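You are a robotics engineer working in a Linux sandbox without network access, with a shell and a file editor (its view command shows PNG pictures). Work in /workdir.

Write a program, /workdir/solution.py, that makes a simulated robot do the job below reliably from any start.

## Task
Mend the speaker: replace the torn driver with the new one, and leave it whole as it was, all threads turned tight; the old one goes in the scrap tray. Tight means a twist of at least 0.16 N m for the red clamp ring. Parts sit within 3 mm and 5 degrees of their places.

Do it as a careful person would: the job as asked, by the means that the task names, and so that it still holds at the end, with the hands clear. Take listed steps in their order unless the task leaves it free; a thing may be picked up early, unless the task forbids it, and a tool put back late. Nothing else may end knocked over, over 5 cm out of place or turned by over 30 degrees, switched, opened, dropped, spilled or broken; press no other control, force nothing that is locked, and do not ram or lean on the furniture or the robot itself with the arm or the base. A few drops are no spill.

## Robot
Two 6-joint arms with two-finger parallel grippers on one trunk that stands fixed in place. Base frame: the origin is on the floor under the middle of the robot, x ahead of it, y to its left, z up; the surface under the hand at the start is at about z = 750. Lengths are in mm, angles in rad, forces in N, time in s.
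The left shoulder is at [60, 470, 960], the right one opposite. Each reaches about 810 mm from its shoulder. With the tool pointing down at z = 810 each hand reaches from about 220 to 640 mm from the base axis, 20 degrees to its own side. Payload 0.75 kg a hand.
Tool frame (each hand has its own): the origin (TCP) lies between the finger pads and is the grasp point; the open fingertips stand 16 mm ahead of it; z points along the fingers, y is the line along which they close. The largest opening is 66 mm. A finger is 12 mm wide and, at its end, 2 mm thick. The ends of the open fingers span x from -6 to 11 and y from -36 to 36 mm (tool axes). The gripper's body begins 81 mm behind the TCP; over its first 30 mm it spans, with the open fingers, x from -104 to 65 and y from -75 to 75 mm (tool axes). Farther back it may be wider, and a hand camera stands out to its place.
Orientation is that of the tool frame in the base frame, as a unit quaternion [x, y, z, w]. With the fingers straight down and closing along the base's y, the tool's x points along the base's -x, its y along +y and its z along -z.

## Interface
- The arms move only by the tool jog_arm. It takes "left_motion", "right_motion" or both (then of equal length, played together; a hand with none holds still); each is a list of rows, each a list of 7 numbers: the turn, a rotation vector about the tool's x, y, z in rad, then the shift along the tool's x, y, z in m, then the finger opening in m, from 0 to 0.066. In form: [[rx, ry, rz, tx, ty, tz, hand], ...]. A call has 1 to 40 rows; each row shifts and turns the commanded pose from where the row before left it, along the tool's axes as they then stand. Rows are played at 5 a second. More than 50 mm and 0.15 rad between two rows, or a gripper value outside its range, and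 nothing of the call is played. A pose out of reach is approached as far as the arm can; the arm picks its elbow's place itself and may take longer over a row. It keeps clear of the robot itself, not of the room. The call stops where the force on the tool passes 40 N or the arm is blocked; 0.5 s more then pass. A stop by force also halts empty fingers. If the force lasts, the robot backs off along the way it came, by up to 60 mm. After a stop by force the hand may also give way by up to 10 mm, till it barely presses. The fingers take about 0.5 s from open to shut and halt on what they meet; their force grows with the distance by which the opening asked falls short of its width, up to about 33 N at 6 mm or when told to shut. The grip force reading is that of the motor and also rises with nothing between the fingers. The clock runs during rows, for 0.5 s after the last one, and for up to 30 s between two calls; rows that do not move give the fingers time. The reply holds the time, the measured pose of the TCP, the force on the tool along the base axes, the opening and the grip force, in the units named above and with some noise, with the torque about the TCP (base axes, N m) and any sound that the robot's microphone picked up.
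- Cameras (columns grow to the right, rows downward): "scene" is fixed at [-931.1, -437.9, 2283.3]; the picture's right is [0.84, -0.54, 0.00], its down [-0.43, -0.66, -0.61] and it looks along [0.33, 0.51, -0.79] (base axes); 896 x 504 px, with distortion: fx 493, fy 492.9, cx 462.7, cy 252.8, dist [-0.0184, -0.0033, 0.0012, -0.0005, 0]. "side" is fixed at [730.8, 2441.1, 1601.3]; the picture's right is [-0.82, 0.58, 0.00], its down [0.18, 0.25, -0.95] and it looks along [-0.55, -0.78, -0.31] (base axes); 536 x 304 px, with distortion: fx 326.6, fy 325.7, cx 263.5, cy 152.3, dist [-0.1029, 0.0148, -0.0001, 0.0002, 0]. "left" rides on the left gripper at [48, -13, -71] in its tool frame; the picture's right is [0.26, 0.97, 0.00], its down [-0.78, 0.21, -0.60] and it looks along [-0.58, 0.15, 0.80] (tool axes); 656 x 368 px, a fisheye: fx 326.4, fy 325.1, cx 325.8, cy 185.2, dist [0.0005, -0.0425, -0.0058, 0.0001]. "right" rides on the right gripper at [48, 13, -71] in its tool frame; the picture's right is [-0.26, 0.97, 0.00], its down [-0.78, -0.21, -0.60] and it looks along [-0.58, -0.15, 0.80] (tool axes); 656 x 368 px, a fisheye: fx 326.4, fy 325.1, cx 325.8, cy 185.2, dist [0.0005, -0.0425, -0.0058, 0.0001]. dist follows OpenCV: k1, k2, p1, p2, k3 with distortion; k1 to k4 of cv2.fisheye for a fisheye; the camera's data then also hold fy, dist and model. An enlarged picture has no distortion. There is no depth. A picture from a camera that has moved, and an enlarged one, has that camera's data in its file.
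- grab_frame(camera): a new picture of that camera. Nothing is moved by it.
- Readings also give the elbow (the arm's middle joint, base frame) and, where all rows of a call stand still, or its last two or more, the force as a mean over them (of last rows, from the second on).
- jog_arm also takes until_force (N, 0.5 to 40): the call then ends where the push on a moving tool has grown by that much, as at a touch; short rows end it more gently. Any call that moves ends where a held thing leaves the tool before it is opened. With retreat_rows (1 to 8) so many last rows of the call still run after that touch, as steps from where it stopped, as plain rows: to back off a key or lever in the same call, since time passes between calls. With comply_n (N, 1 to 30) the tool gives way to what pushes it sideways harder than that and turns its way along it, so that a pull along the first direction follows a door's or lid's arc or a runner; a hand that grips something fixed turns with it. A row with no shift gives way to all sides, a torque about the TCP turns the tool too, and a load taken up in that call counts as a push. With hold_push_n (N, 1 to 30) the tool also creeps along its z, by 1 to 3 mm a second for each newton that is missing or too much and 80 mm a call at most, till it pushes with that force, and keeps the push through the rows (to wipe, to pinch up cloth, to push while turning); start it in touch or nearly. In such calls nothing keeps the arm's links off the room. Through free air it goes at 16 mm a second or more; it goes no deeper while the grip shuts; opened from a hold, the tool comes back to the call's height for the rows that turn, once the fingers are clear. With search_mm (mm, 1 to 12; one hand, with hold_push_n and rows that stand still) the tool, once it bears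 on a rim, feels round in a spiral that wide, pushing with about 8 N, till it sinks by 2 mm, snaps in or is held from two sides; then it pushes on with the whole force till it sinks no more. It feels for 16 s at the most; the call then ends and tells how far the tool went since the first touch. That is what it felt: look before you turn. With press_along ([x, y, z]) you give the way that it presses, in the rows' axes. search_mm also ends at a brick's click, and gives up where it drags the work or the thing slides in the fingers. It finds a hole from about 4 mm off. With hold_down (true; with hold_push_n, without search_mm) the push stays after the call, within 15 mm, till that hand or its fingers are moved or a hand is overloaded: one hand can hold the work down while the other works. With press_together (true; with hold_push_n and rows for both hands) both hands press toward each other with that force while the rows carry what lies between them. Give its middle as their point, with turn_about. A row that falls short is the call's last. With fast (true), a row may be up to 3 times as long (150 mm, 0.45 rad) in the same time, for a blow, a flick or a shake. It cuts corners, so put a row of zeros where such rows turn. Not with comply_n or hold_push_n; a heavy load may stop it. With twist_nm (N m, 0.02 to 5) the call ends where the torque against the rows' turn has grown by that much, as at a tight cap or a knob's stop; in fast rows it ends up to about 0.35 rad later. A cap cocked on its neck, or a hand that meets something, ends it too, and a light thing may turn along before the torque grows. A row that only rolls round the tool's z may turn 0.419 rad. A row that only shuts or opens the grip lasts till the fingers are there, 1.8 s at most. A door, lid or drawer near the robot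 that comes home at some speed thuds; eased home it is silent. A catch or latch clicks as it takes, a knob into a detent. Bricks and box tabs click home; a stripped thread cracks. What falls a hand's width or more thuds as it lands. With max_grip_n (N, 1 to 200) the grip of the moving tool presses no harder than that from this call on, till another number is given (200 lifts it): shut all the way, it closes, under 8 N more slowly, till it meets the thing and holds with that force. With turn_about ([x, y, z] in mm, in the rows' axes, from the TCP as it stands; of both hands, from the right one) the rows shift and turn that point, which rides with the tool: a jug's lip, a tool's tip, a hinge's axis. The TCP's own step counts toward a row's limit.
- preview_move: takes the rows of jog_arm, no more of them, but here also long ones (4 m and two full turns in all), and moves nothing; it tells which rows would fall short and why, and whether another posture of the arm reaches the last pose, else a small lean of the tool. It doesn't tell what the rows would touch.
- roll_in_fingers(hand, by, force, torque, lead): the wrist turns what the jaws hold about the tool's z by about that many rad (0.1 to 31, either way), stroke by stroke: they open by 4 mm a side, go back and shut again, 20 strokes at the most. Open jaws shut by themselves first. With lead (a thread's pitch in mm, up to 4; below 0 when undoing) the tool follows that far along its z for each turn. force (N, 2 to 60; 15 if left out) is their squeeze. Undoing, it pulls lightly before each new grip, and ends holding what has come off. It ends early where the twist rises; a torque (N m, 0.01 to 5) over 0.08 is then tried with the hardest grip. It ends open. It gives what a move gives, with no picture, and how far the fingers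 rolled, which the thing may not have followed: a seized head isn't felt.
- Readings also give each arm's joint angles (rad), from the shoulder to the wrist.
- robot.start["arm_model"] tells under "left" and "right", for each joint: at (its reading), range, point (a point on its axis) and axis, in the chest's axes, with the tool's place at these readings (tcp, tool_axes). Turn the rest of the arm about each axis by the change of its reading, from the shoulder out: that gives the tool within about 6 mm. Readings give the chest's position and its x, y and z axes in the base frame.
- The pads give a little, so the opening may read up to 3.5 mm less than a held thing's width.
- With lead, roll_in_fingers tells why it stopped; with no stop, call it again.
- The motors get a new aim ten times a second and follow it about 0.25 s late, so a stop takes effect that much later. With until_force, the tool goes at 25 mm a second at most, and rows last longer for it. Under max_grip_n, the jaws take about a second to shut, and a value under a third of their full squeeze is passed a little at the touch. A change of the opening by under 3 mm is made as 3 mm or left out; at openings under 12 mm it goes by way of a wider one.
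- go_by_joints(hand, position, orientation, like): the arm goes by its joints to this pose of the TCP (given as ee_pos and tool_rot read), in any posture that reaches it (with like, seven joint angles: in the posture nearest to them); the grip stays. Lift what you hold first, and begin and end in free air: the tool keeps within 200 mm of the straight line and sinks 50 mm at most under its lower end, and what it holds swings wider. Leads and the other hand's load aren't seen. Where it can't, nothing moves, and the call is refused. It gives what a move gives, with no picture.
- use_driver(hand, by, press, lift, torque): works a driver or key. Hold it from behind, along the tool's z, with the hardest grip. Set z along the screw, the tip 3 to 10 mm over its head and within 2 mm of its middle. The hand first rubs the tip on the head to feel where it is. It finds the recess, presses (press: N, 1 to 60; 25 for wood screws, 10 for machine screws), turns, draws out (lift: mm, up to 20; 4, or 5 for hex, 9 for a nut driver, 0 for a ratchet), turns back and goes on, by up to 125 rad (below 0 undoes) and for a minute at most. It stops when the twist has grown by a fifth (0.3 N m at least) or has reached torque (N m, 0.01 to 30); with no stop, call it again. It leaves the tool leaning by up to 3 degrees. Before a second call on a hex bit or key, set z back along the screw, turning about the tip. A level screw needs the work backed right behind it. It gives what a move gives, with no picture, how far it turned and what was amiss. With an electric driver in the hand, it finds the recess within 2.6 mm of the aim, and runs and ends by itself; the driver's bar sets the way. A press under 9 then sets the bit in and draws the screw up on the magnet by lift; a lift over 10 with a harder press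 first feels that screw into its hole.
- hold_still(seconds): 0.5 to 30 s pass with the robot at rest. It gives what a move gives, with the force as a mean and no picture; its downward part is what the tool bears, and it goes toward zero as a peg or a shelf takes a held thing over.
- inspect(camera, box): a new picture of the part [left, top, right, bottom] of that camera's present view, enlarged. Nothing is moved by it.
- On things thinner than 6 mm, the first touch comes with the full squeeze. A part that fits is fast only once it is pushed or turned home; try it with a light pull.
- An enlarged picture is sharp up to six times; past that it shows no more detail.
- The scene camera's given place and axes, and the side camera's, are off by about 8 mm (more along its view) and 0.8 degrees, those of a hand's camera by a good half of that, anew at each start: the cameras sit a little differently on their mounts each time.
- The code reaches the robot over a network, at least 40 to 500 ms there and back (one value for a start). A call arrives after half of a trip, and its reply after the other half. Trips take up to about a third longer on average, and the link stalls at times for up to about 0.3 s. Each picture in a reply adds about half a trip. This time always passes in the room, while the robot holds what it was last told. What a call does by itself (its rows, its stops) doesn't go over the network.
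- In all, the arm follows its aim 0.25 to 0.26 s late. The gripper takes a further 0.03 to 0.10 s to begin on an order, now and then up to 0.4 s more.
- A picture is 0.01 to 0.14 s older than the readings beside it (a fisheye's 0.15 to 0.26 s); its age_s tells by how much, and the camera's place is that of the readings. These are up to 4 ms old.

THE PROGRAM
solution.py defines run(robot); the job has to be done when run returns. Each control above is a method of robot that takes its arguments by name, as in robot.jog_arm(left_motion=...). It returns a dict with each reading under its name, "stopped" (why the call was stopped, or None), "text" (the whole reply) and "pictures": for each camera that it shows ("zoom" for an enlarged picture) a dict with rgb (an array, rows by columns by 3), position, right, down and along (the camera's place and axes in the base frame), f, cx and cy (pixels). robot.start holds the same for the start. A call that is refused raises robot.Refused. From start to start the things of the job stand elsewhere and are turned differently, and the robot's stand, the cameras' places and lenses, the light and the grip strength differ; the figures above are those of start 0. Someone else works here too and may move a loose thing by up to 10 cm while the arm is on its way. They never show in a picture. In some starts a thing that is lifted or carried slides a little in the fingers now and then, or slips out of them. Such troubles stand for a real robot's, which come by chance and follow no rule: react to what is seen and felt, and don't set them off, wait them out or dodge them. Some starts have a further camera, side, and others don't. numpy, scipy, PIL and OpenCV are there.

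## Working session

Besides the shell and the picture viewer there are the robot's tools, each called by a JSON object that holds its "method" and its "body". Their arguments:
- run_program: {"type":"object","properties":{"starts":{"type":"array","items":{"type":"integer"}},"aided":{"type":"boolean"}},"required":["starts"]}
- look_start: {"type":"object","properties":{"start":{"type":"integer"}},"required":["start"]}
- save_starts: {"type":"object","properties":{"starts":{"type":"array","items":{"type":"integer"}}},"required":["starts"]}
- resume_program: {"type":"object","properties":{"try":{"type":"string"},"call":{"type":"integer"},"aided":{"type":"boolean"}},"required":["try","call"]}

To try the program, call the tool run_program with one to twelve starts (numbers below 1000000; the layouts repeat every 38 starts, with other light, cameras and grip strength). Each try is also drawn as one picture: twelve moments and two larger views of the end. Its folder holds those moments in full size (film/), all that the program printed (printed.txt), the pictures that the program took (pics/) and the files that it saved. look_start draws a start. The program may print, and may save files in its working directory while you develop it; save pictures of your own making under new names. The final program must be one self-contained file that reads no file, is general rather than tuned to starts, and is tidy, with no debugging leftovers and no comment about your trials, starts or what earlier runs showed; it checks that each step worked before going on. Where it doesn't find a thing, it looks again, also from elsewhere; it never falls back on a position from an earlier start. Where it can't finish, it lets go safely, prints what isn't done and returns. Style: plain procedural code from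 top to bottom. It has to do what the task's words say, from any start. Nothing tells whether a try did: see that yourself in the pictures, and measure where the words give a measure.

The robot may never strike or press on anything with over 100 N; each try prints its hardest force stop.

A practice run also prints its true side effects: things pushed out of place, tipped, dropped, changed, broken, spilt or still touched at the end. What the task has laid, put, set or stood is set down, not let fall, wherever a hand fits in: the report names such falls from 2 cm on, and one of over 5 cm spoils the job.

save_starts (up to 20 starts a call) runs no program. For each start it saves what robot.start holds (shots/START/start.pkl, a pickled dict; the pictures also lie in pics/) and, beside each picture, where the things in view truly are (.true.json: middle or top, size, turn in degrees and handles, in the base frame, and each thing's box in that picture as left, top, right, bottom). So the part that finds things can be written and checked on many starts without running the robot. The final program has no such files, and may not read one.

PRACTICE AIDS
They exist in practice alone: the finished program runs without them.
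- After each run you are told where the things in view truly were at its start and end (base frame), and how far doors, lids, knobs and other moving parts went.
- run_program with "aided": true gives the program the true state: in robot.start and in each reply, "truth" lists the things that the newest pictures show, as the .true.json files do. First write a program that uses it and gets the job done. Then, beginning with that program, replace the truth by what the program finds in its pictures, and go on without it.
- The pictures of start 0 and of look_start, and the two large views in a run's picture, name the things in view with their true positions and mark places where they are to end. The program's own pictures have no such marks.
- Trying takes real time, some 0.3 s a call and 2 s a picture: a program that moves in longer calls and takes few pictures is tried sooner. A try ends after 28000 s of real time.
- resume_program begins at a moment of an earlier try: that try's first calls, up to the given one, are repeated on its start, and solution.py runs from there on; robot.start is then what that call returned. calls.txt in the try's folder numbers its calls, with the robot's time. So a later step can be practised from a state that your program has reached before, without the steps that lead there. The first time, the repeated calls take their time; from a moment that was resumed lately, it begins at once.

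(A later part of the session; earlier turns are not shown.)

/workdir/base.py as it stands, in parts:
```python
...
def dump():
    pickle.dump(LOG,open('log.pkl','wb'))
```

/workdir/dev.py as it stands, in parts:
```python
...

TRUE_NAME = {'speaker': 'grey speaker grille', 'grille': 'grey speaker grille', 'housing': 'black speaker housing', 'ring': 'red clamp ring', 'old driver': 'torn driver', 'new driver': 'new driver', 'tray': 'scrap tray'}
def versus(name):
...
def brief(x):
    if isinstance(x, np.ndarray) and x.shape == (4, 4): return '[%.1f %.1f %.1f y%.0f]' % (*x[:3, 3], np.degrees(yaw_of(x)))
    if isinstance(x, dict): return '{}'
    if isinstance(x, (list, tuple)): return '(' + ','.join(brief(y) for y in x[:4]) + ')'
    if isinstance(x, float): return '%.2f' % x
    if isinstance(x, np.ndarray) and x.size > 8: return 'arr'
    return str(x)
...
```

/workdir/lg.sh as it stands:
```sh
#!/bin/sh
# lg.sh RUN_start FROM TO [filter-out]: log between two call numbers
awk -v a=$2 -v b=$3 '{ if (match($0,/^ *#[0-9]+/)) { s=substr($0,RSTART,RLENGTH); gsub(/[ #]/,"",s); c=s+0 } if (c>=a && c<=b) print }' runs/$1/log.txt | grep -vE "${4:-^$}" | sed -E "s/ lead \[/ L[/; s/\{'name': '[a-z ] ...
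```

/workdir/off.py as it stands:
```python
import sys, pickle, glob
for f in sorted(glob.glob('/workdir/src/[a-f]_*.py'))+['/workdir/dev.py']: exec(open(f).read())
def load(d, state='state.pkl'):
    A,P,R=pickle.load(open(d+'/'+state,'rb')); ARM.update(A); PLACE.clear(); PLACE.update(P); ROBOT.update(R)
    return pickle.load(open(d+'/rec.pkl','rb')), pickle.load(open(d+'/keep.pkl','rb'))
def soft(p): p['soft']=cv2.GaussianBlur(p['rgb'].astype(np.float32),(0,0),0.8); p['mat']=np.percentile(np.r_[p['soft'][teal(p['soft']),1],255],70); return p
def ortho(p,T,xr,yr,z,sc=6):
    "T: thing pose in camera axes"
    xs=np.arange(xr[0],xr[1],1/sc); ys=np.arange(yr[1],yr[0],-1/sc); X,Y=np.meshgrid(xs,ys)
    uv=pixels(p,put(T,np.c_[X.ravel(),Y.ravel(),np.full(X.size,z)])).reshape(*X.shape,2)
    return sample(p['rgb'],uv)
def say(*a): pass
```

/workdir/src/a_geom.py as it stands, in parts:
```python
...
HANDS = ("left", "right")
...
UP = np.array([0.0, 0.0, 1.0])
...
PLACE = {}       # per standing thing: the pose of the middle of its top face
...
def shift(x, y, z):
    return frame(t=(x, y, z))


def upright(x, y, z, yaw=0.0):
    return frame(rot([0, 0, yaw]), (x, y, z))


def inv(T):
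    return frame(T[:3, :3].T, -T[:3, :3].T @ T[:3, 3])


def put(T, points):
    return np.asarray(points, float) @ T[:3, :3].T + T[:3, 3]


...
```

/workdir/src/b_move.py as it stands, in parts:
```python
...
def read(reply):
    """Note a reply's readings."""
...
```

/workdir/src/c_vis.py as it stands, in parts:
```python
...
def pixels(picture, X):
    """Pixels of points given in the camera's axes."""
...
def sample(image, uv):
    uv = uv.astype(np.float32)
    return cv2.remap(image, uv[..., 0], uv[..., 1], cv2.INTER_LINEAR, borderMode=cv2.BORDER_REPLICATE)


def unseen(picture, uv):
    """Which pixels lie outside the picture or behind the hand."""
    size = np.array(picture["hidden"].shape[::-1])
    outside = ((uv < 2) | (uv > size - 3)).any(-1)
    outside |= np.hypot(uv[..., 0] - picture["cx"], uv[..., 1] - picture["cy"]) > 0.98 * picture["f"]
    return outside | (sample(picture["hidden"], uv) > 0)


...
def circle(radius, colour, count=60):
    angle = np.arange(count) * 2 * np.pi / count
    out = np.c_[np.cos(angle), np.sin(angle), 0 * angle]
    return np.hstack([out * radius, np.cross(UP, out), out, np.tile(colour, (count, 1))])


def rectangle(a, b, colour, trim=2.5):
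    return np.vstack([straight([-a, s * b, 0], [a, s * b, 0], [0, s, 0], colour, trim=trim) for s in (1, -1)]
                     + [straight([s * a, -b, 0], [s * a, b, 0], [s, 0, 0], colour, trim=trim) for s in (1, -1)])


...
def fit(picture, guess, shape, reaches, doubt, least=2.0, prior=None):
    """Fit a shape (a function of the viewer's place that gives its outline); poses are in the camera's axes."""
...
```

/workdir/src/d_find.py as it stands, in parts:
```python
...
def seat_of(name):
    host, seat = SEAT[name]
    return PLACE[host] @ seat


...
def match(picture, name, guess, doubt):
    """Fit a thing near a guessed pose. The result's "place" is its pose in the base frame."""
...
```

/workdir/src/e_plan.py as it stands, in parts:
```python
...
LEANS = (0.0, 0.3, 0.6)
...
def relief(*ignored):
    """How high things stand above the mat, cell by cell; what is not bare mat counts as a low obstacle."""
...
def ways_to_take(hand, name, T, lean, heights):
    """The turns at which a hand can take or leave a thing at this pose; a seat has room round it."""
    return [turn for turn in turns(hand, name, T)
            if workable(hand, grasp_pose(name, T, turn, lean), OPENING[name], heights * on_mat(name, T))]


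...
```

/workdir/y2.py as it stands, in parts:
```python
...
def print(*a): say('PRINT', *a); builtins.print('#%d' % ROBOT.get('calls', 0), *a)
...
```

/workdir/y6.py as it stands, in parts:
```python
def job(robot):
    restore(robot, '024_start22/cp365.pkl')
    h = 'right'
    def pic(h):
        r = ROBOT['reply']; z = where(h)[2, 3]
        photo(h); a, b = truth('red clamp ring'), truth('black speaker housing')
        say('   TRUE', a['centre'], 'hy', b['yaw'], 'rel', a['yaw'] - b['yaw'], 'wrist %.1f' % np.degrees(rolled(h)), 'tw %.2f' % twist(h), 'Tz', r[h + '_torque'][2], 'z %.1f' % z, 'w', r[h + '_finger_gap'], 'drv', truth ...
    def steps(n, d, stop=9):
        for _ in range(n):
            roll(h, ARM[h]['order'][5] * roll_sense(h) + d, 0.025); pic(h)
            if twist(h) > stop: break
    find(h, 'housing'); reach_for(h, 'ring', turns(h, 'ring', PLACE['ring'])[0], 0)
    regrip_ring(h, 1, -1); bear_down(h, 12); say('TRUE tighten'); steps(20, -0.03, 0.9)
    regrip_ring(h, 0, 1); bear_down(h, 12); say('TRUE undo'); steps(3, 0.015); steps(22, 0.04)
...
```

View /tmp/m.png

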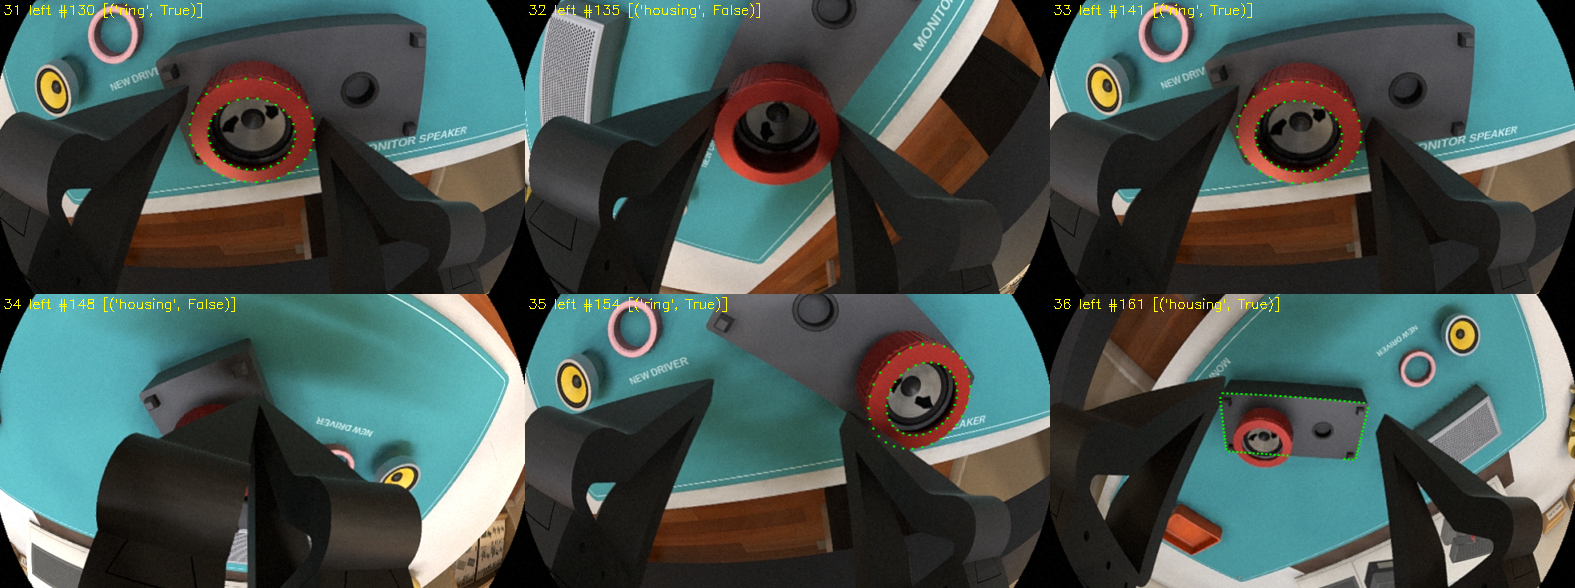

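```bash
cd /workdir && grep -anE "pull_grille|PRINT|pop" runs/028_start5/log.txt | cut -c1-200; n=$(grep -a "does not come off" runs/028_start5/log.txt | head -1 >/dev/null; echo 0); W=175 ./lg.sh 028_start5 62 98 'detect|see |settled' | head -50; cat > /tmp/p5.py <<'E'
exec(open('/workdir/off.py').read())
rec,K=load('runs/028_start5')
for n,T in PLACE.items(): print(n,brief(T))
H=relief('new driver'); src=PLACE['new driver']; tg=seat_of('new driver')
for hand in HANDS:
    for lean in LEANS: print(hand,lean,'src',np.round(ways_to_take(hand,'new driver',src,lean,H),1),'tg',np.round(ways_to_take(hand,'new driver',tg,lean,H),1))
im=np.clip(relief()*5,0,255).astype(np.uint8)[::-1,::-1]
cv2.imwrite('/tmp/m.png',cv2.resize(im,None,fx=4,fy=4,interpolation=0))
E
timeout 100 python3 /tmp/p5.py
```

```text
31:#31 t89 >> pull_grille
48:   #42 jog_arm None ['heard: pop']
93:PRINT Once more: the grille does not come off
100:#86 t242 >> pull_grille
128:PRINT Once more: the grille does not come off
130:   #109 jog_arm None ['heard: pop']
136:#116 t334 >> pull_grille
165:#141 << pull_grille = left
323:PRINT Stopped: no hand can bring the new driver to its place. Not done: put the new driver in, screw the clamp ring tight, press the grille on, put the speaker back, clear the hands.
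#62 grip 0 r [ 423.1 -136. 784.1] L[ 1 7 -7 -4 -7 3] F [-5.9, -3.8, 4.6] T [-0.04, 0.22, 0.26] w 59.5 33.8
#65 moved l [ 412.2 -102.8 833.2] err [-0.96 0.86 0.06] [ 0.31 -0.09 -0.07] L[ 3 9 -7 4 -1 0] F [-11.3, 14.5, 3.1] T [-0.16, -0.1, 0.14] w 66.0 0.1
#67 moved l [ 413.6 -104.3 815.8] err [ 0.44 -0.69 2.69] [ 0.04 -0.05 0.21] L[ -2 9 0 27 -14 -30] F [-7.5, 8.4, 4.5] T [0.19, 0.13, -0.18] w 66.0 0.1
#69 grip 0 l [ 415.3 -102.5 814.1] L[ 6 8 4 3 -3 2] F [-2.3, 3.3, 5.2] T [0.3, 0.06, -0.12] w 59.2 33.0
#70 moved l [ 415. -102.3 814.4] err [-0.31 0.28 -3.77] [0.42 0.12 0.1 ] L[ 0 -29 6 13 -3 -12] F [0.6, -0.9, -5.8] T [-0.4, -0.28, 0.22] w 59.2 33.4
#71 moved l [ 414.4 -101. 814.2] err [-0.94 1.51 -7.89] [0.48 0.28 0.12] L[ -2 -33 5 6 3 -12] F [12.4, -17.5, -7.2] T [0.11, 0.2, -0.13] w 59.2 32.7
#72 moved l [ 414.2 -100.2 815.1] err [ -1.08 2.33 -11.05] [ 1.14 0.48 -0.13] L[ -1 -39 -1 15 -9 -9] F [-2.7, 1.5, -8.4] T [-0.28, -0.23, 0.24] w 59.2 32.8
#73 moved l [413.4 -99.5 814.5] err [ -1.88 3.06 -15.61] [1.06 0.5 0.01] L[ 1 -43 3 5 1 0] F [14.1, -18.0, -10.0] T [0.3, 0.09, -0.13] w 59.2 33.1
#74 moved l [413.8 -98.3 815.8] err [ -1.57 4.27 -18.32] [ 1.72 0.8 -0.2 ] L[ 1 -48 -3 13 -9 -4] F [-0.5, 0.1, -11.9] T [-0.14, -0.35, 0.27] w 59.2 33.1
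#75 moved l [412.8 -98.3 815.3] err [ -2.57 4.26 -22.88] [2. 0.75 0.11] L[ 1 -54 7 32 -8 -17] F [14.0, -17.3, -13.9] T [-0.07, -0.09, -0.03] w 59.2 33.0
#76 moved l [413. -96.4 816.2] err [ -2.38 6.12 -25.89] [ 2.24 1.23 -0.41] L[ 3 -58 -5 11 -12 -7] F [2.4, -4.4, -14.0] T [0.19, -0.39, 0.33] w 59.2 33.2
#77 moved l [413.1 -96.7 817.1] err [ -2.27 5.88 -29.02] [ 2.48 1.13 -0.21] L[ 5 -64 -3 14 -15 -3] F [7.7, -8.8, -16.1] T [0.48, -0.09, -0.09] w 59.2 33.0
#78 moved l [411.7 -95.7 817. ] err [ -3.61 6.82 -33.14] [ 2.85 1.41 -0.04] L[ 3 -68 -8 27 -5 -11] F [3.2, -3.6, -16.9] T [-0.12, -0.31, 0.11] w 59.2 33.3
PRINT Once more: the grille does not come off
#78 t217 > clear_hands
#80 grip 66 l [412.5 -95.1 816.9] L[ 2 -7 3 14 -7 -10] F [0.8, -0.4, -0.2] T [0.01, 0.12, -0.02] w 66.0 0.1
#81 moved l [410.8 -94.6 854.3] err [ -1.71 0.51 -10.66] [ 0.83 0.69 -0.19] L[ 0 -41 1 -2 -9 3] F [-0.5, 0.2, -6.7] T [-0.19, -0.14, 0.09] w 66.0 0.1
#84 grip 66 r [ 424.6 -134.8 783.9] L[ 0 -12 1 -3 -3 -1] F [3.5, 1.5, -3.0] T [0.05, 0.03, -0.05] w 66.0 0.2
#85 moved r [ 423.8 -135.3 864.7] err [-0.8 -0.51 -0.34] [-0.03 0.34 0.09] L[ 1 -32 -4 -6 -2 2] F [-1.0, 0.7, -6.6] T [0.0, -0.22, -0.24] w 66.0 0.0
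#86 t242 > remove_grille
#86 t242 >> pull_grille
#86 t242 >>> find right speaker
#90 moved r [ 439.8 -183.8 856.4] err [-0.7 0.43 -0.1 ] [ 0.19 0.17 -0.14] L[ 5 13 -13 -7 -5 3] F [-7.1, -3.5, 3.6] T [0.03, 0.18, 0.28] w 66.0 0.1
#92 moved r [ 424.2 -133.6 831.6] err [-0.97 0.29 -1.76] [-0.32 0.4 0.07] L[ 3 8 -8 1 -7 1] F [-9.7, -6.3, 3.6] T [-0.01, 0.16, 0.3] w 66.0 0.0
#93 moved r [ 425.7 -133.7 784.8] err [ 0.57 0.13 -0.48] [ 0.01 0.07 -0.2 ] L[-2 9 -8 -4 -5 -4] F [-9.7, -5.4, 5.6] T [0.06, 0.24, 0.25] w 66.0 0.1
#94 grip 0 r [ 426.1 -133.5 784.8] L[-2 7 -3 0 -8 -6] F [-10.1, -4.1, 6.4] T [-0.05, 0.06, 0.04] w 59.7 33.0
#97 moved l [ 414.9 -101.5 832.2] err [-0.47 0.43 -1.6 ] [ 0.37 -0.15 -0.03] L[ 3 8 -6 7 -2 -3] F [-9.8, 14.0, 2.3] T [-0.13, -0.08, 0.12] w 66.0 0.1
#98 moved l [ 416.2 -102. 813.3] err [ 0.79 -0.14 -0.49] [-0.05 -0.4 -0.2 ] L[ 1 7 -5 1 -5 3] F [-7.5, 9.2, 3.8] T [0.14, 0.12, -0.13] w 66.0 0.0
new driver [470.3 159.5 772.9 y0]
tray [466.3 -263.0 778.8 y-90]
housing [426.3 -106.8 788.3 y-74]
grille [395.5 41.6 783.1 y-89]
ring [525.9 -147.3 776.3 y132]
old driver [468.4 -261.5 785.9 y-94]
left 0.0 src [-1.  -1.4 -1.8] tg []
left 0.3 src [-1.  -1.4 -1.8] tg []
left 0.6 src [-1.4 -1.8] tg [ 0.3  0.7 -0.1]
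right 0.0 src [] tg [2.1 2.5 1.7 2.9 1.3 3.3 0.9]
right 0.3 src [] tg [2.1 2.5 1.7 2.9 1.3 3.3 0.9]
right 0.6 src [] tg [2.5 1.7 2.9 1.3 3.3 0.9]
```

View /tmp/m.png

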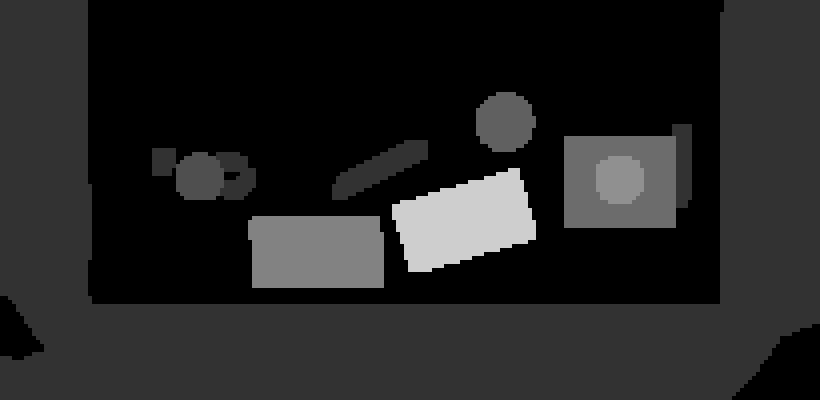

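```bash
cd /workdir && W=175 ./lg.sh 028_start5 36 60 'detect' | head -36;  W=175 ./lg.sh 028_start5 105 142 'detect|settled' | cut -c1-150; grep -ac "heard: pop" runs/028_start*/log.txt
```

```text
#36 moved r [432.7 -42.5 850.1] err [-0.82 -1.01 -3.53] [-0.5 0.42 -0.31] L[ 5 0 11 -3 -14 1] F [-8.3, -9.2, 0.2] T [0.02, 0.11, -0.02] w 66.0 0.0
 see speaker 1.0 true [437.0, -46.0, 800.0] top [787.0, 813.0] yaw -64.0 tilt 0 | err [-2.39 2.02] 0.2
#38 moved r [433.3 -39.8 840.7] err [0.01 1.46 2.27] [ 0.15 -0.37 0.3 ] L[ 2 7 10 2 -9 -4] F [4.2, 4.9, 4.3] T [-0.3, 0.24, -0.05] w 66.0 0.1
#39 settled r [433.2 -42.1 839.7] err [-0.04 -0.83 1.27] [-0.35 -0.22 -0.08] L[-1 -7 -1 3 1 2] F [-6.7, -7.6, -1.3] T [0.21, -0.26, 0.01] w 66.0 0.0
#40 moved r [434.9 -40.5 795.6] err [1.59 0.78 1.19] [ 0.39 -0.42 -0.04] L[ 0 9 7 2 0 -5] F [3.9, 4.1, 4.2] T [-0.31, 0.19, 0.0] w 66.0 0.1
#41 settled r [433.1 -41.6 795.8] err [-0.15 -0.28 1.34] [-0.21 -0.22 0.07] L[ 2 -7 3 4 -3 1] F [-10.0, -12.3, -0.6] T [0.29, -0.21, 0.0] w 66.0 0.1
 #42 jog_arm None ['heard: pop']
#42 grip 0 r [433.5 -40.6 796.8] L[ 2 -8 8 3 -4 1] F [-9.1, -10.8, -0.6] T [0.24, -0.22, -0.02] w 59.5 33.0
 see_held True [ 3.16 0.07 -17.33] tilt 0.4 [434.7 -43.4 814.1 y-64] 'centre': [437.0, -46.0, 800.0], 'yaw': -64.0, 'tilt': 0, 'foot_top_z': [787.0, 813.0]}
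#43 t125 >>>> set_down right [418.0 -112.0 813.0 y-72]
#43 t125 >>>>> carry right [418.0 -112.0 813.0 y-72]
#44 moved r [433.8 -40.8 801.7] err [ 0.31 -0.15 -3.95] [-0.3 0.25 -0.04] L[ 2 -32 6 -1 -7 -2] F [-7.9, -8.2, -6.2] T [0.26, -0.16, -0.01] w 59.5 32.7
#45 moved r [ 414.8 -109.9 796.7] err [-2.31 -0.79 -8.94] [-0.26 0.62 0.4 ] L[ -1 -34 5 -4 -1 11] F [13.0, 14.3, -4.9] T [-0.25, 0.15, 0.06] w 59.5 33.0
 see_held True [ 3.78 -0.03 -17.31] tilt 1.0 [416.2 -113.3 814.0 y-72] 'centre': [418.0, -115.0, 801.0], 'yaw': -72.0, 'tilt': 1, 'foot_top_z': [787.0, 815.0]}
#47 moved r [ 414.9 -110.9 798.1] err [-2.05 -2.24 -5.57] [-0.41 0.67 0.01] L[ 5 -35 -11 -9 4 10] F [-1.7, -2.9, -7.6] T [0.28, -0.23, -0.02] w 59.5 33.4
#48 moved r [ 415.8 -110.9 796.1] err [-1.12 -2.24 7.45] [-0.36 0.14 0.11] L[ 4 22 3 -4 -24 10] F [-8.1, -10.1, 13.4] T [-0.09, 0.28, 0.0] w 59.5 33.1
#48 t136 >>>>> let_go right
 #50 jog_arm None ['heard: snap']
#50 grip 66 r [ 416. -110.8 796.5] L[ 1 -13 1 -4 -2 0] F [-3.4, -3.3, -1.9] T [0.27, -0.19, -0.02] w 66.0 0.1
#51 moved r [ 416.3 -110.9 842.1] err [ 0.27 -0.13 -1.42] [ 0.04 0.03 -0.1 ] L[ 2 -33 -9 -2 7 -6] F [-1.8, -1.4, -6.5] T [0.24, -0.27, -0.01] w 66.0 0.1
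#51 t143 >>>> find right speaker
#52 moved r [ 416.6 -110.4 865.1] err [0.3 0.53 0.05] [ 0.02 -0.03 0.13] L[ 1 -33 -6 -5 4 -4] F [-1.4, -1.5, -7.8] T [0.21, -0.29, 0.0] w 66.0 0.0
 see speaker 1.0 true [419.0, -116.0, 800.0] top [787.0, 813.0] yaw -73.0 tilt 0 | err [-1.9 1.66] 0.5
#54 t149 >>> find right speaker
 see speaker 1.0 true [419.0, -116.0, 800.0] top [787.0, 813.0] yaw -73.0 tilt 0 | err [-2.18 1.72] 0.6
#58 moved r [ 439.5 -184.8 857.5] err [0.17 0.67 1.11] [ 0.25 -0.03 0. ] L[-2 10 7 -3 -8 -2] F [3.0, 0.9, 3.8] T [0.03, 0.23, 0.25] w 66.0 0.0
 see speaker 0.8 true [419.0, -116.0, 800.0] top [787.0, 813.0] yaw -73.0 tilt 0 | err [-2.45 1.48] 0.5
#60 moved r [ 423.8 -134.9 832.2] err [ 0.58 0.62 -0.42] [ 0.08 0.39 -0.15] L[ 3 5 -2 -3 -11 2] F [-9.1, -5.1, 3.5] T [0.08, 0.2, 0.26] w 66.0 0.0
#60 settled r [ 423.8 -134.9 832.2] err [ 0.58 0.62 -0.42] [ 0.08 0.39 -0.15] L[ 3 5 -2 -3 -11 2] F [-9.1, -5.1, 3.5] T [0.08, 0.2, 0.26] w 66.0 0.0
#105 moved l [416.6 -97. 814.4] err [ -2.15 4.43 -23.27] [ 1.66 0.8 -0. ] L[ 3 -56 5 9 -3 5] F [11.2, -14.7, -14.7] T [-0.26, -0.34, 0.03] w 58.8 33.2
#106 moved l [416.8 -96. 815.4] err [ -1.96 5.44 -26.22] [ 2.25 1.05 -0.2 ] L[ 3 -62 -3 15 -8 -4] F [8.1, -8.5, -13.9] T [0.15, 0.19, -0.15] w 58.8 32
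#107 moved l [415.5 -95. 815.6] err [ -3.25 6.41 -30.08] [ 2.42 1.28 -0.27] L[ 5 -64 -10 12 -5 6] F [6.8, -9.0, -17.5] T [0.32, -0.44, 0.17] w 58.8 33
#108 moved l [415.6 -94.2 816.6] err [ -3.16 7.23 -33.02] [ 2.97 1.33 -0.19] L[ 4 -69 -8 23 -8 -10] F [1.1, -1.2, -19.2] T [-0.12, -0.38, 0.31] w 58.8
PRINT Once more: the grille does not come off
#108 t310 > clear_hands
 #109 jog_arm None ['heard: pop']
#110 grip 66 l [416.4 -96.6 825.8] L[ 1 5 3 -6 -5 5] F [0.8, -0.7, 2.9] T [0.22, 0.14, -0.19] w 66.0 0.0
#111 moved l [414.3 -95.6 855.4] err [-2.09 0.94 -9.62] [ 0.83 0.8 -0.11] L[ 1 -38 -2 1 -11 -1] F [-1.8, 1.4, -6.2] T [-0.2, -0.11, 0.11] w 66.0 0.2
#114 grip 66 r [ 428.3 -131.2 784.9] L[ 1 -7 -3 -4 -3 -1] F [-3.7, -2.3, -0.2] T [0.12, 0.07, 0.0] w 66.0 0.1
#115 moved r [ 427.7 -131.6 861. ] err [-0.6 -0.43 -3.95] [-0.14 0.25 -0.06] L[ 1 -31 -12 -10 4 9] F [-1.9, -0.3, -7.3] T [-0.01, -0.22, -0.28] w 66.0
#116 t334 > remove_grille
#116 t334 >> pull_grille
#116 t334 >>> find right speaker
 see speaker 0.96 true [422.0, -108.0, 803.0] top [787.0, 819.0] yaw -73.0 tilt 3 | err [-1.15 2.61] 0.9
#120 moved r [ 442.3 -175.5 857.9] err [-1.43 0.92 -0.03] [ 0.03 -0.03 0.15] L[ 2 13 -2 -3 -4 1] F [4.5, 0.1, 4.3] T [0.05, 0.24, 0.25] w 66.0 0.0
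 see speaker 0.57 true [422.0, -108.0, 803.0] top [787.0, 819.0] yaw -73.0 tilt 3 | err [-3.15 14.79] 2.4
#122 moved r [ 427. -127. 834.7] err [-0.63 -0.67 0.02] [-0.1 0.37 0.1 ] L[ 5 11 -9 1 -11 4] F [-8.7, -5.8, 4.0] T [0.01, 0.2, 0.33] w 66.0 0.1
#123 moved r [ 427.3 -126.3 786.1] err [-0.3 0.08 -0.61] [0.03 0.54 0.03] L[ 5 7 -4 1 -15 -7] F [-9.9, -6.0, 4.9] T [0.09, 0.23, 0.27] w 66.0 0.1
#124 grip 0 r [ 427.6 -125.9 786.1] L[ 5 7 -3 1 -15 -5] F [-8.1, -6.1, 5.7] T [-0.05, 0.36, 0.23] w 59.7 32.7
 see speaker 0.66 true [424.0, -106.0, 803.0] top [787.0, 819.0] yaw -74.0 tilt 3 | err [ 2.2 -6.99] 2.2
#127 moved l [417.5 -94.4 834.1] err [ 0.14 0.15 -1.15] [ 0.22 -0.15 0.11] L[ 1 10 -8 6 1 -6] F [-10.0, 13.6, 2.1] T [-0.17, -0.15, 0.15] w 66.0 0.1
#128 moved l [417.2 -95.3 816. ] err [-0.12 -0.74 0.75] [-0.06 -0.06 0.03] L[ -3 11 6 13 -7 -17] F [1.3, -2.0, 3.6] T [0.14, 0.15, -0.18] w 66.0 0.0
#129 grip 0 l [420.4 -93.5 815.5] L[ 1 10 6 18 -3 -25] F [-2.7, 4.9, 4.8] T [-0.05, -0.03, 0.04] w 59.0 32.8
#130 moved l [420.2 -93.4 815.6] err [-0.15 0.13 -3.88] [ 0.19 -0.08 0.05] L[ -1 -30 -2 1 5 0] F [5.4, -6.8, -5.7] T [-0.01, 0.0, 0.07] w 59.0 32.8
#131 moved l [419.4 -92.7 816.3] err [-1.01 0.89 -7.16] [ 0.52 0.25 -0.05] L[ -3 -34 -1 2 1 -2] F [0.8, -1.0, -5.5] T [-0.16, -0.16, 0.15] w 59.0 33.5
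#132 moved l [419.8 -91.1 818.3] err [-0.54 2.47 -9.17] [0.85 0.5 0.18] L[ -1 -36 4 12 -1 -14] F [12.1, -13.8, -7.5] T [0.1, 0.25, -0.16] w 59.0 32.7
#133 moved l [418.8 -94. 823.8] err [-1.61 -0.5 -7.7 ] [ 0.42 0.42 -0.18] L[ 0 -38 -2 7 -2 -4] F [5.1, -6.6, -5.8] T [0.18, 0.1, -0.16] w 59.0 32.9
#134 moved l [419.2 -90.6 835.6] err [ -1.14 2.95 -10.85] [1.1 0.67 0.28] L[ -2 -36 1 18 -2 -21] F [5.9, -7.7, -7.6] T [-0.18, -0.14, 0.13] w 59.0 32.
#135 moved l [397.4 -28. 843.2] err [-0.71 -0.8 -3.29] [0.36 0.13 0.1 ] L[ -5 -30 9 26 -5 -31] F [9.0, -10.3, -6.4] T [0.03, 0.14, -0.22] w 59.0 32.5
#137 grip 66 r [ 429.3 -124.3 786.4] L[ 1 -4 -4 -1 -3 1] F [-6.6, -5.0, 1.9] T [0.05, 0.05, -0.02] w 66.0 0.0
#138 moved r [ 429. -124.6 825.4] err [-0.22 -0.31 -5.95] [-0.6 0.82 -0.06] L[ 1 -36 9 1 -1 -7] F [6.2, 2.7, -6.7] T [-0.06, -0.27, -0.23] w 66.0 0.1
#139 moved r [ 428.9 -124.5 864.3] err [-0.14 0.07 -0.75] [ 0.11 -0.04 -0.1 ] L[ 2 -28 -13 -7 4 4] F [-1.8, -0.9, -6.3] T [0.02, -0.19, -0.26] w 66.0 
 see_held False [-6.8 -3.3 9.26] tilt 0.3 [398.2 -38.6 844.1 y-72] 'centre': [402.0, -37.0, 833.0], 'yaw': -73.0, 'tilt': 3, 'foot_top_z': [816.0, 849
#141 << pull_grille = left
#141 t401 >> spot_aside left
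#141 << spot_aside = [394.0 44.0 783.0 y-89]
#141 t401 >> set_down left [394.0 44.0 783.0 y-89]
#141 t401 >>> carry left [394.0 44.0 783.0 y-89]
#142 moved l [397.5 53.4 837.6] err [ 0.48 -2.03 2.11] [-0.82 -0.26 0.13] L[ -5 12 5 -11 1 5] F [1.2, -2.9, 2.8] T [0.17, -0.21, 0.12] w 59.0 32.5
 see_held False [-6.8 -3.3 9.26] tilt 0.9 [394.5 41.9 836.2 y-89] 'centre': [399.0, 43.0, 823.0], 'yaw': -90.0, 'tilt': 4, 'foot_top_z': [806.0, 840.0
runs/028_start0/log.txt:1
runs/028_start1/log.txt:1
runs/028_start2/log.txt:0
runs/028_start3/log.txt:1
runs/028_start4/log.txt:1
runs/028_start5/log.txt:2
```

```bash
cd /workdir && for r in 028_start0 028_start1 028_start3 028_start4 $(ls runs | grep -E "^02[0-7]" | head -12); do grep -aB1 -A1 "heard: pop" runs/$r/log.txt 2>/dev/null | grep -v heard | sed -E "s/ lead \[/ L[/; s/  +/ /g; s/ T \[.*//" | cut -c1-150 | sed "s/^/$r /" | head -2; done
```

```text
028_start0 #46 moved l [357.5 83.7 815.2] err [-0.73 0.89 -3.6 ] [ 0.46 0.24 -0.13] L[ -1 -28 0 2 5 3] F [2.2, -3.2, -10.9]
028_start0 #47 moved l [357. 83.8 819.1] err [-1.3 0.92 -3.66] [0.45 0.54 0.06] L[ -1 -27 8 2 4 -3] F [7.3, -6.7, -9.1]
028_start1 #77 moved r [344.1 -79.2 815.5] err [-2.47 -2.03 -6.5 ] [-0.82 0.66 0.32] L[ -1 -38 5 12 0 -8] F [5.0, 5.3, -12.2]
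028_start1 #78 moved r [345.9 -77.4 825.6] err [-0.66 -0.22 -0.41] [-0.26 0.33 -0.07] L[ 1 -26 -1 12 -1 -12] F [3.7, 1.9, -7.5]
028_start3 #70 moved l [355.8 74.8 817.4] err [-3.25 2.42 -7.29] [ 0.87 0.66 -0.27] L[ -7 -32 8 5 5 -4] F [10.2, -10.6, -11.4]
028_start3 #71 moved l [359.1 72. 827.4] err [ 0.05 -0.37 -1.23] [-0.09 0.25 -0.24] L[ -4 -27 -3 -5 -2 3] F [5.3, -4.3, -7.1]
028_start4 #81 moved r [345.6 -78.7 822.9] err [ -1.2 -2.95 -10.16] [-1.15 0.39 0.33] L[ -1 -47 -4 8 3 3] F [7.1, 4.4, -13.7]
028_start4 #82 moved r [345.6 -76.7 836.7] err [-1.2 -0.92 -0.34] [-0.41 0.3 0.16] L[ -2 -26 3 16 4 -18] F [2.0, 1.6, -8.0]
022_start22 #79 moved r [349.1 -89.8 812.9] err [-1.33 -1.27 -7.33] [-0.61 0.51 0.14] L[ -1 -36 12 0 4 3] F [8.0, 8.2, -11.1]
022_start22 #80 moved r [348.9 -88.8 822.8] err [-1.55 -0.33 -1.46] [-0.15 0.46 0.14] L[ -1 -23 10 3 -2 -5] F [5.3, 5.9, -6.7]
022_start33 #70 grip 0 r [ 358.9 -149.6 815.2] L[ 2 -18 -2 11 5 -7] F [2.7, 0.8, -0.1]
022_start33 #71 moved r [ 358.5 -149.8 817.2] err [-0.35 -0.21 -2.01] [-0.2 0.12 0.15] L[ -1 -25 0 5 9 -3] F [3.0, 2.0, -6.3]
```

```bash
cd /workdir && cat > /tmp/h1.py <<'E'
exec(open('/workdir/off.py').read())
out=[]
for run in ['028_start0','028_start1','028_start3','028_start4','028_start5','024_start22']:
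    try: rec,K=load('runs/'+run)
    except Exception as e: continue
    PLACE.clear(); last=None
    for i,p in enumerate(K):
        tr=p['truth']
        if 'grey speaker grille' not in tr or 'black speaker housing' not in tr: continue
        if np.hypot(*np.subtract(tr['grey speaker grille']['centre'],tr['black speaker housing']['centre'])[:2])<5: continue
        for n,tn,dz in (('housing','black speaker housing',10),('grille','grey speaker grille',0)):
            t=tr[tn]; T=upright(*t['centre'][:2],t['foot_top_z'][1]-dz,np.radians(t['yaw']))
            if t['tilt']>2 or p['width']<53 or T[2,3]>795: continue
            soft(p); rc=right_colour; right_colour=lambda *a:True
            r=match(p,n,T,[10,10,4,.008,.008,.1]); right_colour=rc
            if r['match']>0.7 and r['shown']>0.6: out.append((run,i,n,{k:p[k] for k in p if k not in('soft','truth','dets')},r['pose']))
pickle.dump(out,open('/tmp/h1.pkl','wb')); print(len(out))
ims=[]
for run,i,n,p,T in out[::max(1,len(out)//56)][:56]:
    im=ortho(p,T,(-64,64),(-34,34),0,1.6).copy(); cv2.putText(im,'%s %d'%(run[-2:],i),(2,10),0,0.35,(255,255,0)); ims.append(im)
while len(ims)%7: ims.append(0*ims[0])
cv2.imwrite('/tmp/m.png',np.vstack([np.hstack(ims[k:k+7]) for k in range(0,len(ims),7)])[:,:,::-1])
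E
timeout 550 python3 /tmp/h1.py
```

```text
234
```

View /tmp/m.png

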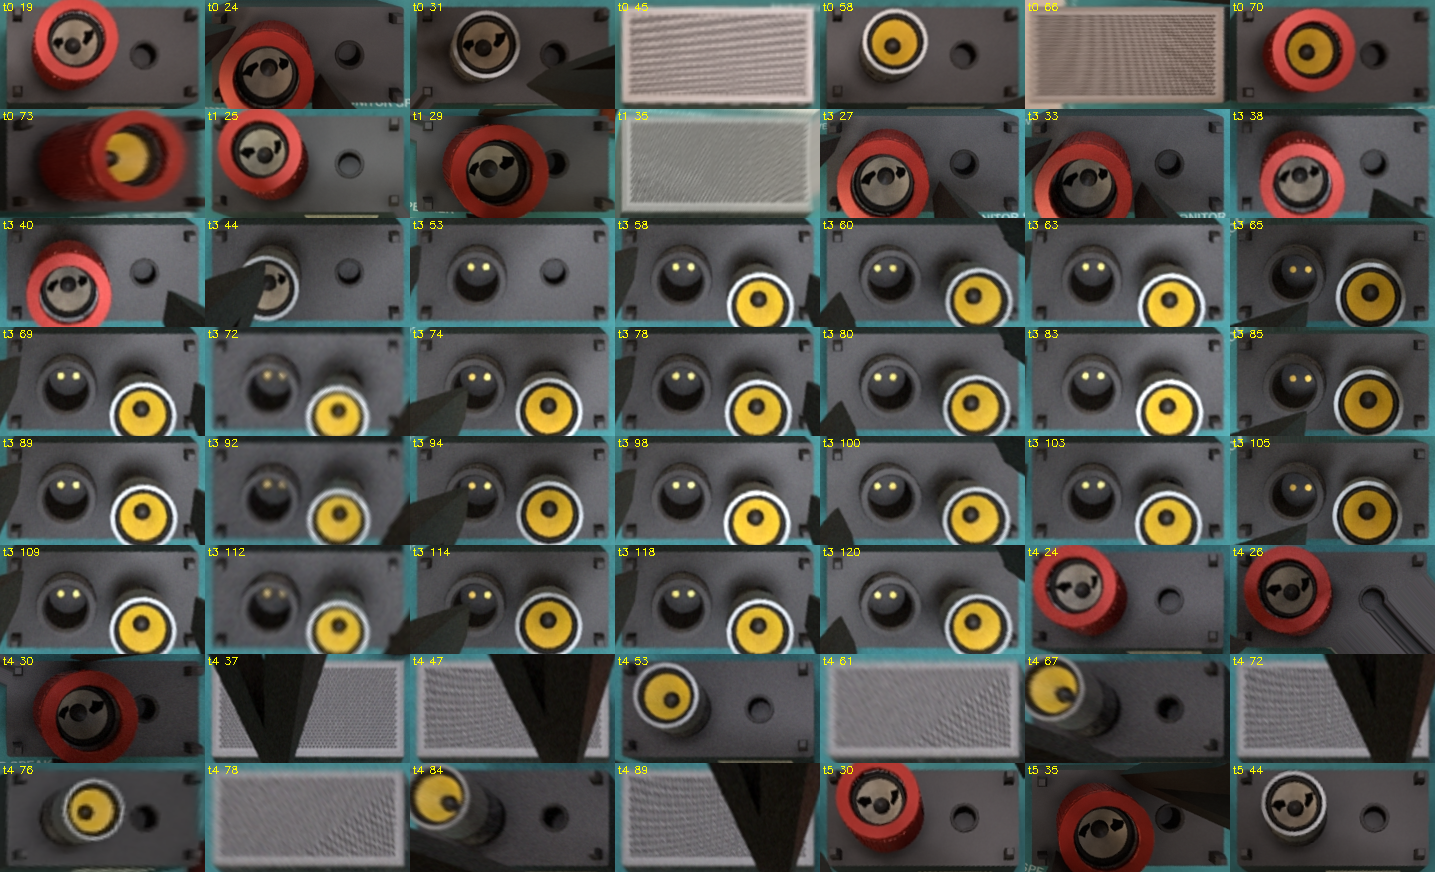

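```bash
cd /workdir && cat > /tmp/h2.py <<'E'
exec(open('/workdir/off.py').read())
D=pickle.load(open('/tmp/h1.pkl','rb'))
def port(p,T):
    T=T@shift(26,0,0); r=fit(p,T,lambda v:circle(9,(.33,.33,.33),30),(2.5,1.2),[1.5,1.5,.01,1e-4,1e-4,1e-4],1.5)
    return r['match']*r['shown']
rows={'housing':[],'grille':[]}
for run,i,n,p,T in D:
    soft(p)
    if run=='028_start3' and i>55: continue
    uv=pixels(p,put(T,rectangle(50,22,UP)[:,:3]))[None]; c=np.median(sample(p['soft'],uv)[~unseen(p,uv)],0)
    uv=pixels(p,put(T,rectangle(58,28,UP)[:,:3]))[None]; e=np.median(sample(p['soft'],uv)[~unseen(p,uv)],0)
    rows[n].append((port(p,T),port(p,T@upright(0,0,0,np.pi)),c[1]/p['mat'],e[1]/p['mat'],np.linalg.norm(T[:3,3]),int(run[-1])*1000+i))
for n,r in rows.items():
    r=np.array(r); print(n,len(r)); print(np.percentile(r[:,:4],[0,5,25,50,75,95,100],axis=0).T)
r=np.array(rows['housing']); print(r[r[:,0]<r[:,1]+0.3])
E
timeout 550 python3 /tmp/h2.py
```

```text
housing 89
[[0.   0.   0.47 0.5  0.57 0.67 0.77]
 [0.   0.   0.   0.   0.2  0.33 0.43]
 [0.3  0.33 0.38 0.48 0.53 0.59 0.63]
 [0.36 0.36 0.43 0.48 0.52 0.55 0.65]]
grille 53
[[0.   0.   0.   0.1  0.33 0.53 0.6 ]
 [0.   0.   0.   0.   0.27 0.51 0.63]
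 [0.45 0.62 0.82 0.84 0.86 0.96 0.98]
 [0.66 0.87 1.04 1.09 1.11 1.18 1.24]]
[[   0.43    0.17    0.33    0.4   151.14   21.  ]
 [   0.53    0.27    0.52    0.55  205.83   30.  ]
 [   0.4     0.2     0.41    0.42  147.48   31.  ]
 [   0.47    0.27    0.56    0.55  205.1    51.  ]
 [   0.      0.      0.38    0.43  296.9    72.  ]
 [   0.      0.      0.32    0.4   225.1    73.  ]
 [   0.47    0.23    0.49    0.45  191.53 1024.  ]
 [   0.5     0.3     0.49    0.5   181.83 1025.  ]
 [   0.5     0.3     0.5     0.5   181.77 1034.  ]
 [   0.5     0.33    0.5     0.53  207.69 3025.  ]
 [   0.43    0.23    0.38    0.42  155.27 3026.  ]
 [   0.5     0.33    0.58    0.57  206.45 3053.  ]
 [   0.27    0.1     0.34    0.4   134.24 4026.  ]
 [   0.5     0.27    0.55    0.52  200.27 4054.  ]
 [   0.47    0.37    0.53    0.52  196.68 4066.  ]
 [   0.47    0.37    0.54    0.51  196.34 4072.  ]
 [   0.47    0.33    0.54    0.51  198.51 4077.  ]
 [   0.53    0.43    0.54    0.51  193.93 4083.  ]
 [   0.5     0.3     0.53    0.51  194.78 4089.  ]
 [   0.5     0.3     0.55    0.54  195.34 5044.  ]
 [   0.      0.      0.35    0.42  112.54 2005.  ]
 [   0.      0.      0.4     0.48  113.32 2006.  ]
 [   0.      0.      0.33    0.44  112.59 2007.  ]
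 [   0.      0.      0.3     0.43  111.75 2008.  ]
 [   0.      0.      0.32    0.45  113.64 2009.  ]
 [   0.      0.      0.34    0.46  112.79 2018.  ]
 [   0.      0.      0.34    0.46  109.27 2019.  ]
 [   0.47    0.27    0.34    0.36  131.12 2024.  ]]
```

```bash
cd /workdir && cat > /tmp/h2.py <<'E'
exec(open('/workdir/off.py').read())
D=pickle.load(open('/tmp/h1.pkl','rb'))
def colours(p,pose,points):
    uv=pixels(p,put(pose,points))[None]
    return sample(p['soft'],uv)[~unseen(p,uv)]
def busy(p,T):
    plain=np.median(colours(p,T,rectangle(58,28,UP)[:,:3]),0)
    disc=np.vstack([circle(r,UP,24)[:,:3] for r in (11,13.5,16,18.5)])
    out=[]
    for x in (-24,24):
        c=colours(p,T,disc+[x,0,0]); out.append(np.minimum(np.abs(c-plain).max(1)/plain.max(),0.5).mean() if len(c)>70 else np.nan)
    return out
rows=[]
for run,i,n,p,T in D:
    if n!='housing': continue
    soft(p); v=inv(T)[:3,3]
    rows.append((*busy(p,T),v[2]/np.linalg.norm(v),v[0]/np.linalg.norm(v),np.linalg.norm(v),int(run[-1])*1000+i))
r=np.array(rows); ok=~np.isnan(r).any(1); r=r[ok]; r=r[(r[:,5]<3056)|(r[:,5]>4000)]
print(len(r)); print(r[np.argsort(r[:,0]/r[:,1])][:14]); print(np.percentile(r[:,0]/r[:,1],[25,50,75]))
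E
timeout 550 python3 /tmp/h2.py
```

```text
73
[[   0.5     0.49    0.48   -0.87  225.1    73.  ]
 [   0.5     0.42    0.58   -0.81  296.9    72.  ]
 [   0.42    0.31    0.93   -0.15  155.09 3041.  ]
 [   0.42    0.27    0.81   -0.57  112.28 1029.  ]
 [   0.42    0.27    0.83   -0.54  118.1  4030.  ]
 [   0.47    0.3     0.89    0.3   195.1  4024.  ]
 [   0.42    0.27    0.83   -0.54  118.62 4031.  ]
 [   0.34    0.21    0.89    0.32  193.28 4047.  ]
 [   0.46    0.29    0.88    0.31  191.53 1024.  ]
 [   0.42    0.26    0.82   -0.54  116.95 4027.  ]
 [   0.44    0.26    0.81   -0.57  113.31 1027.  ]
 [   0.43    0.25    0.9    -0.12  205.01 3040.  ]
 [   0.42    0.24    0.82   -0.54  118.65 4029.  ]
 [   0.45    0.25    0.89   -0.19  206.98 3038.  ]]
[1.83 2.59 3.64]
```

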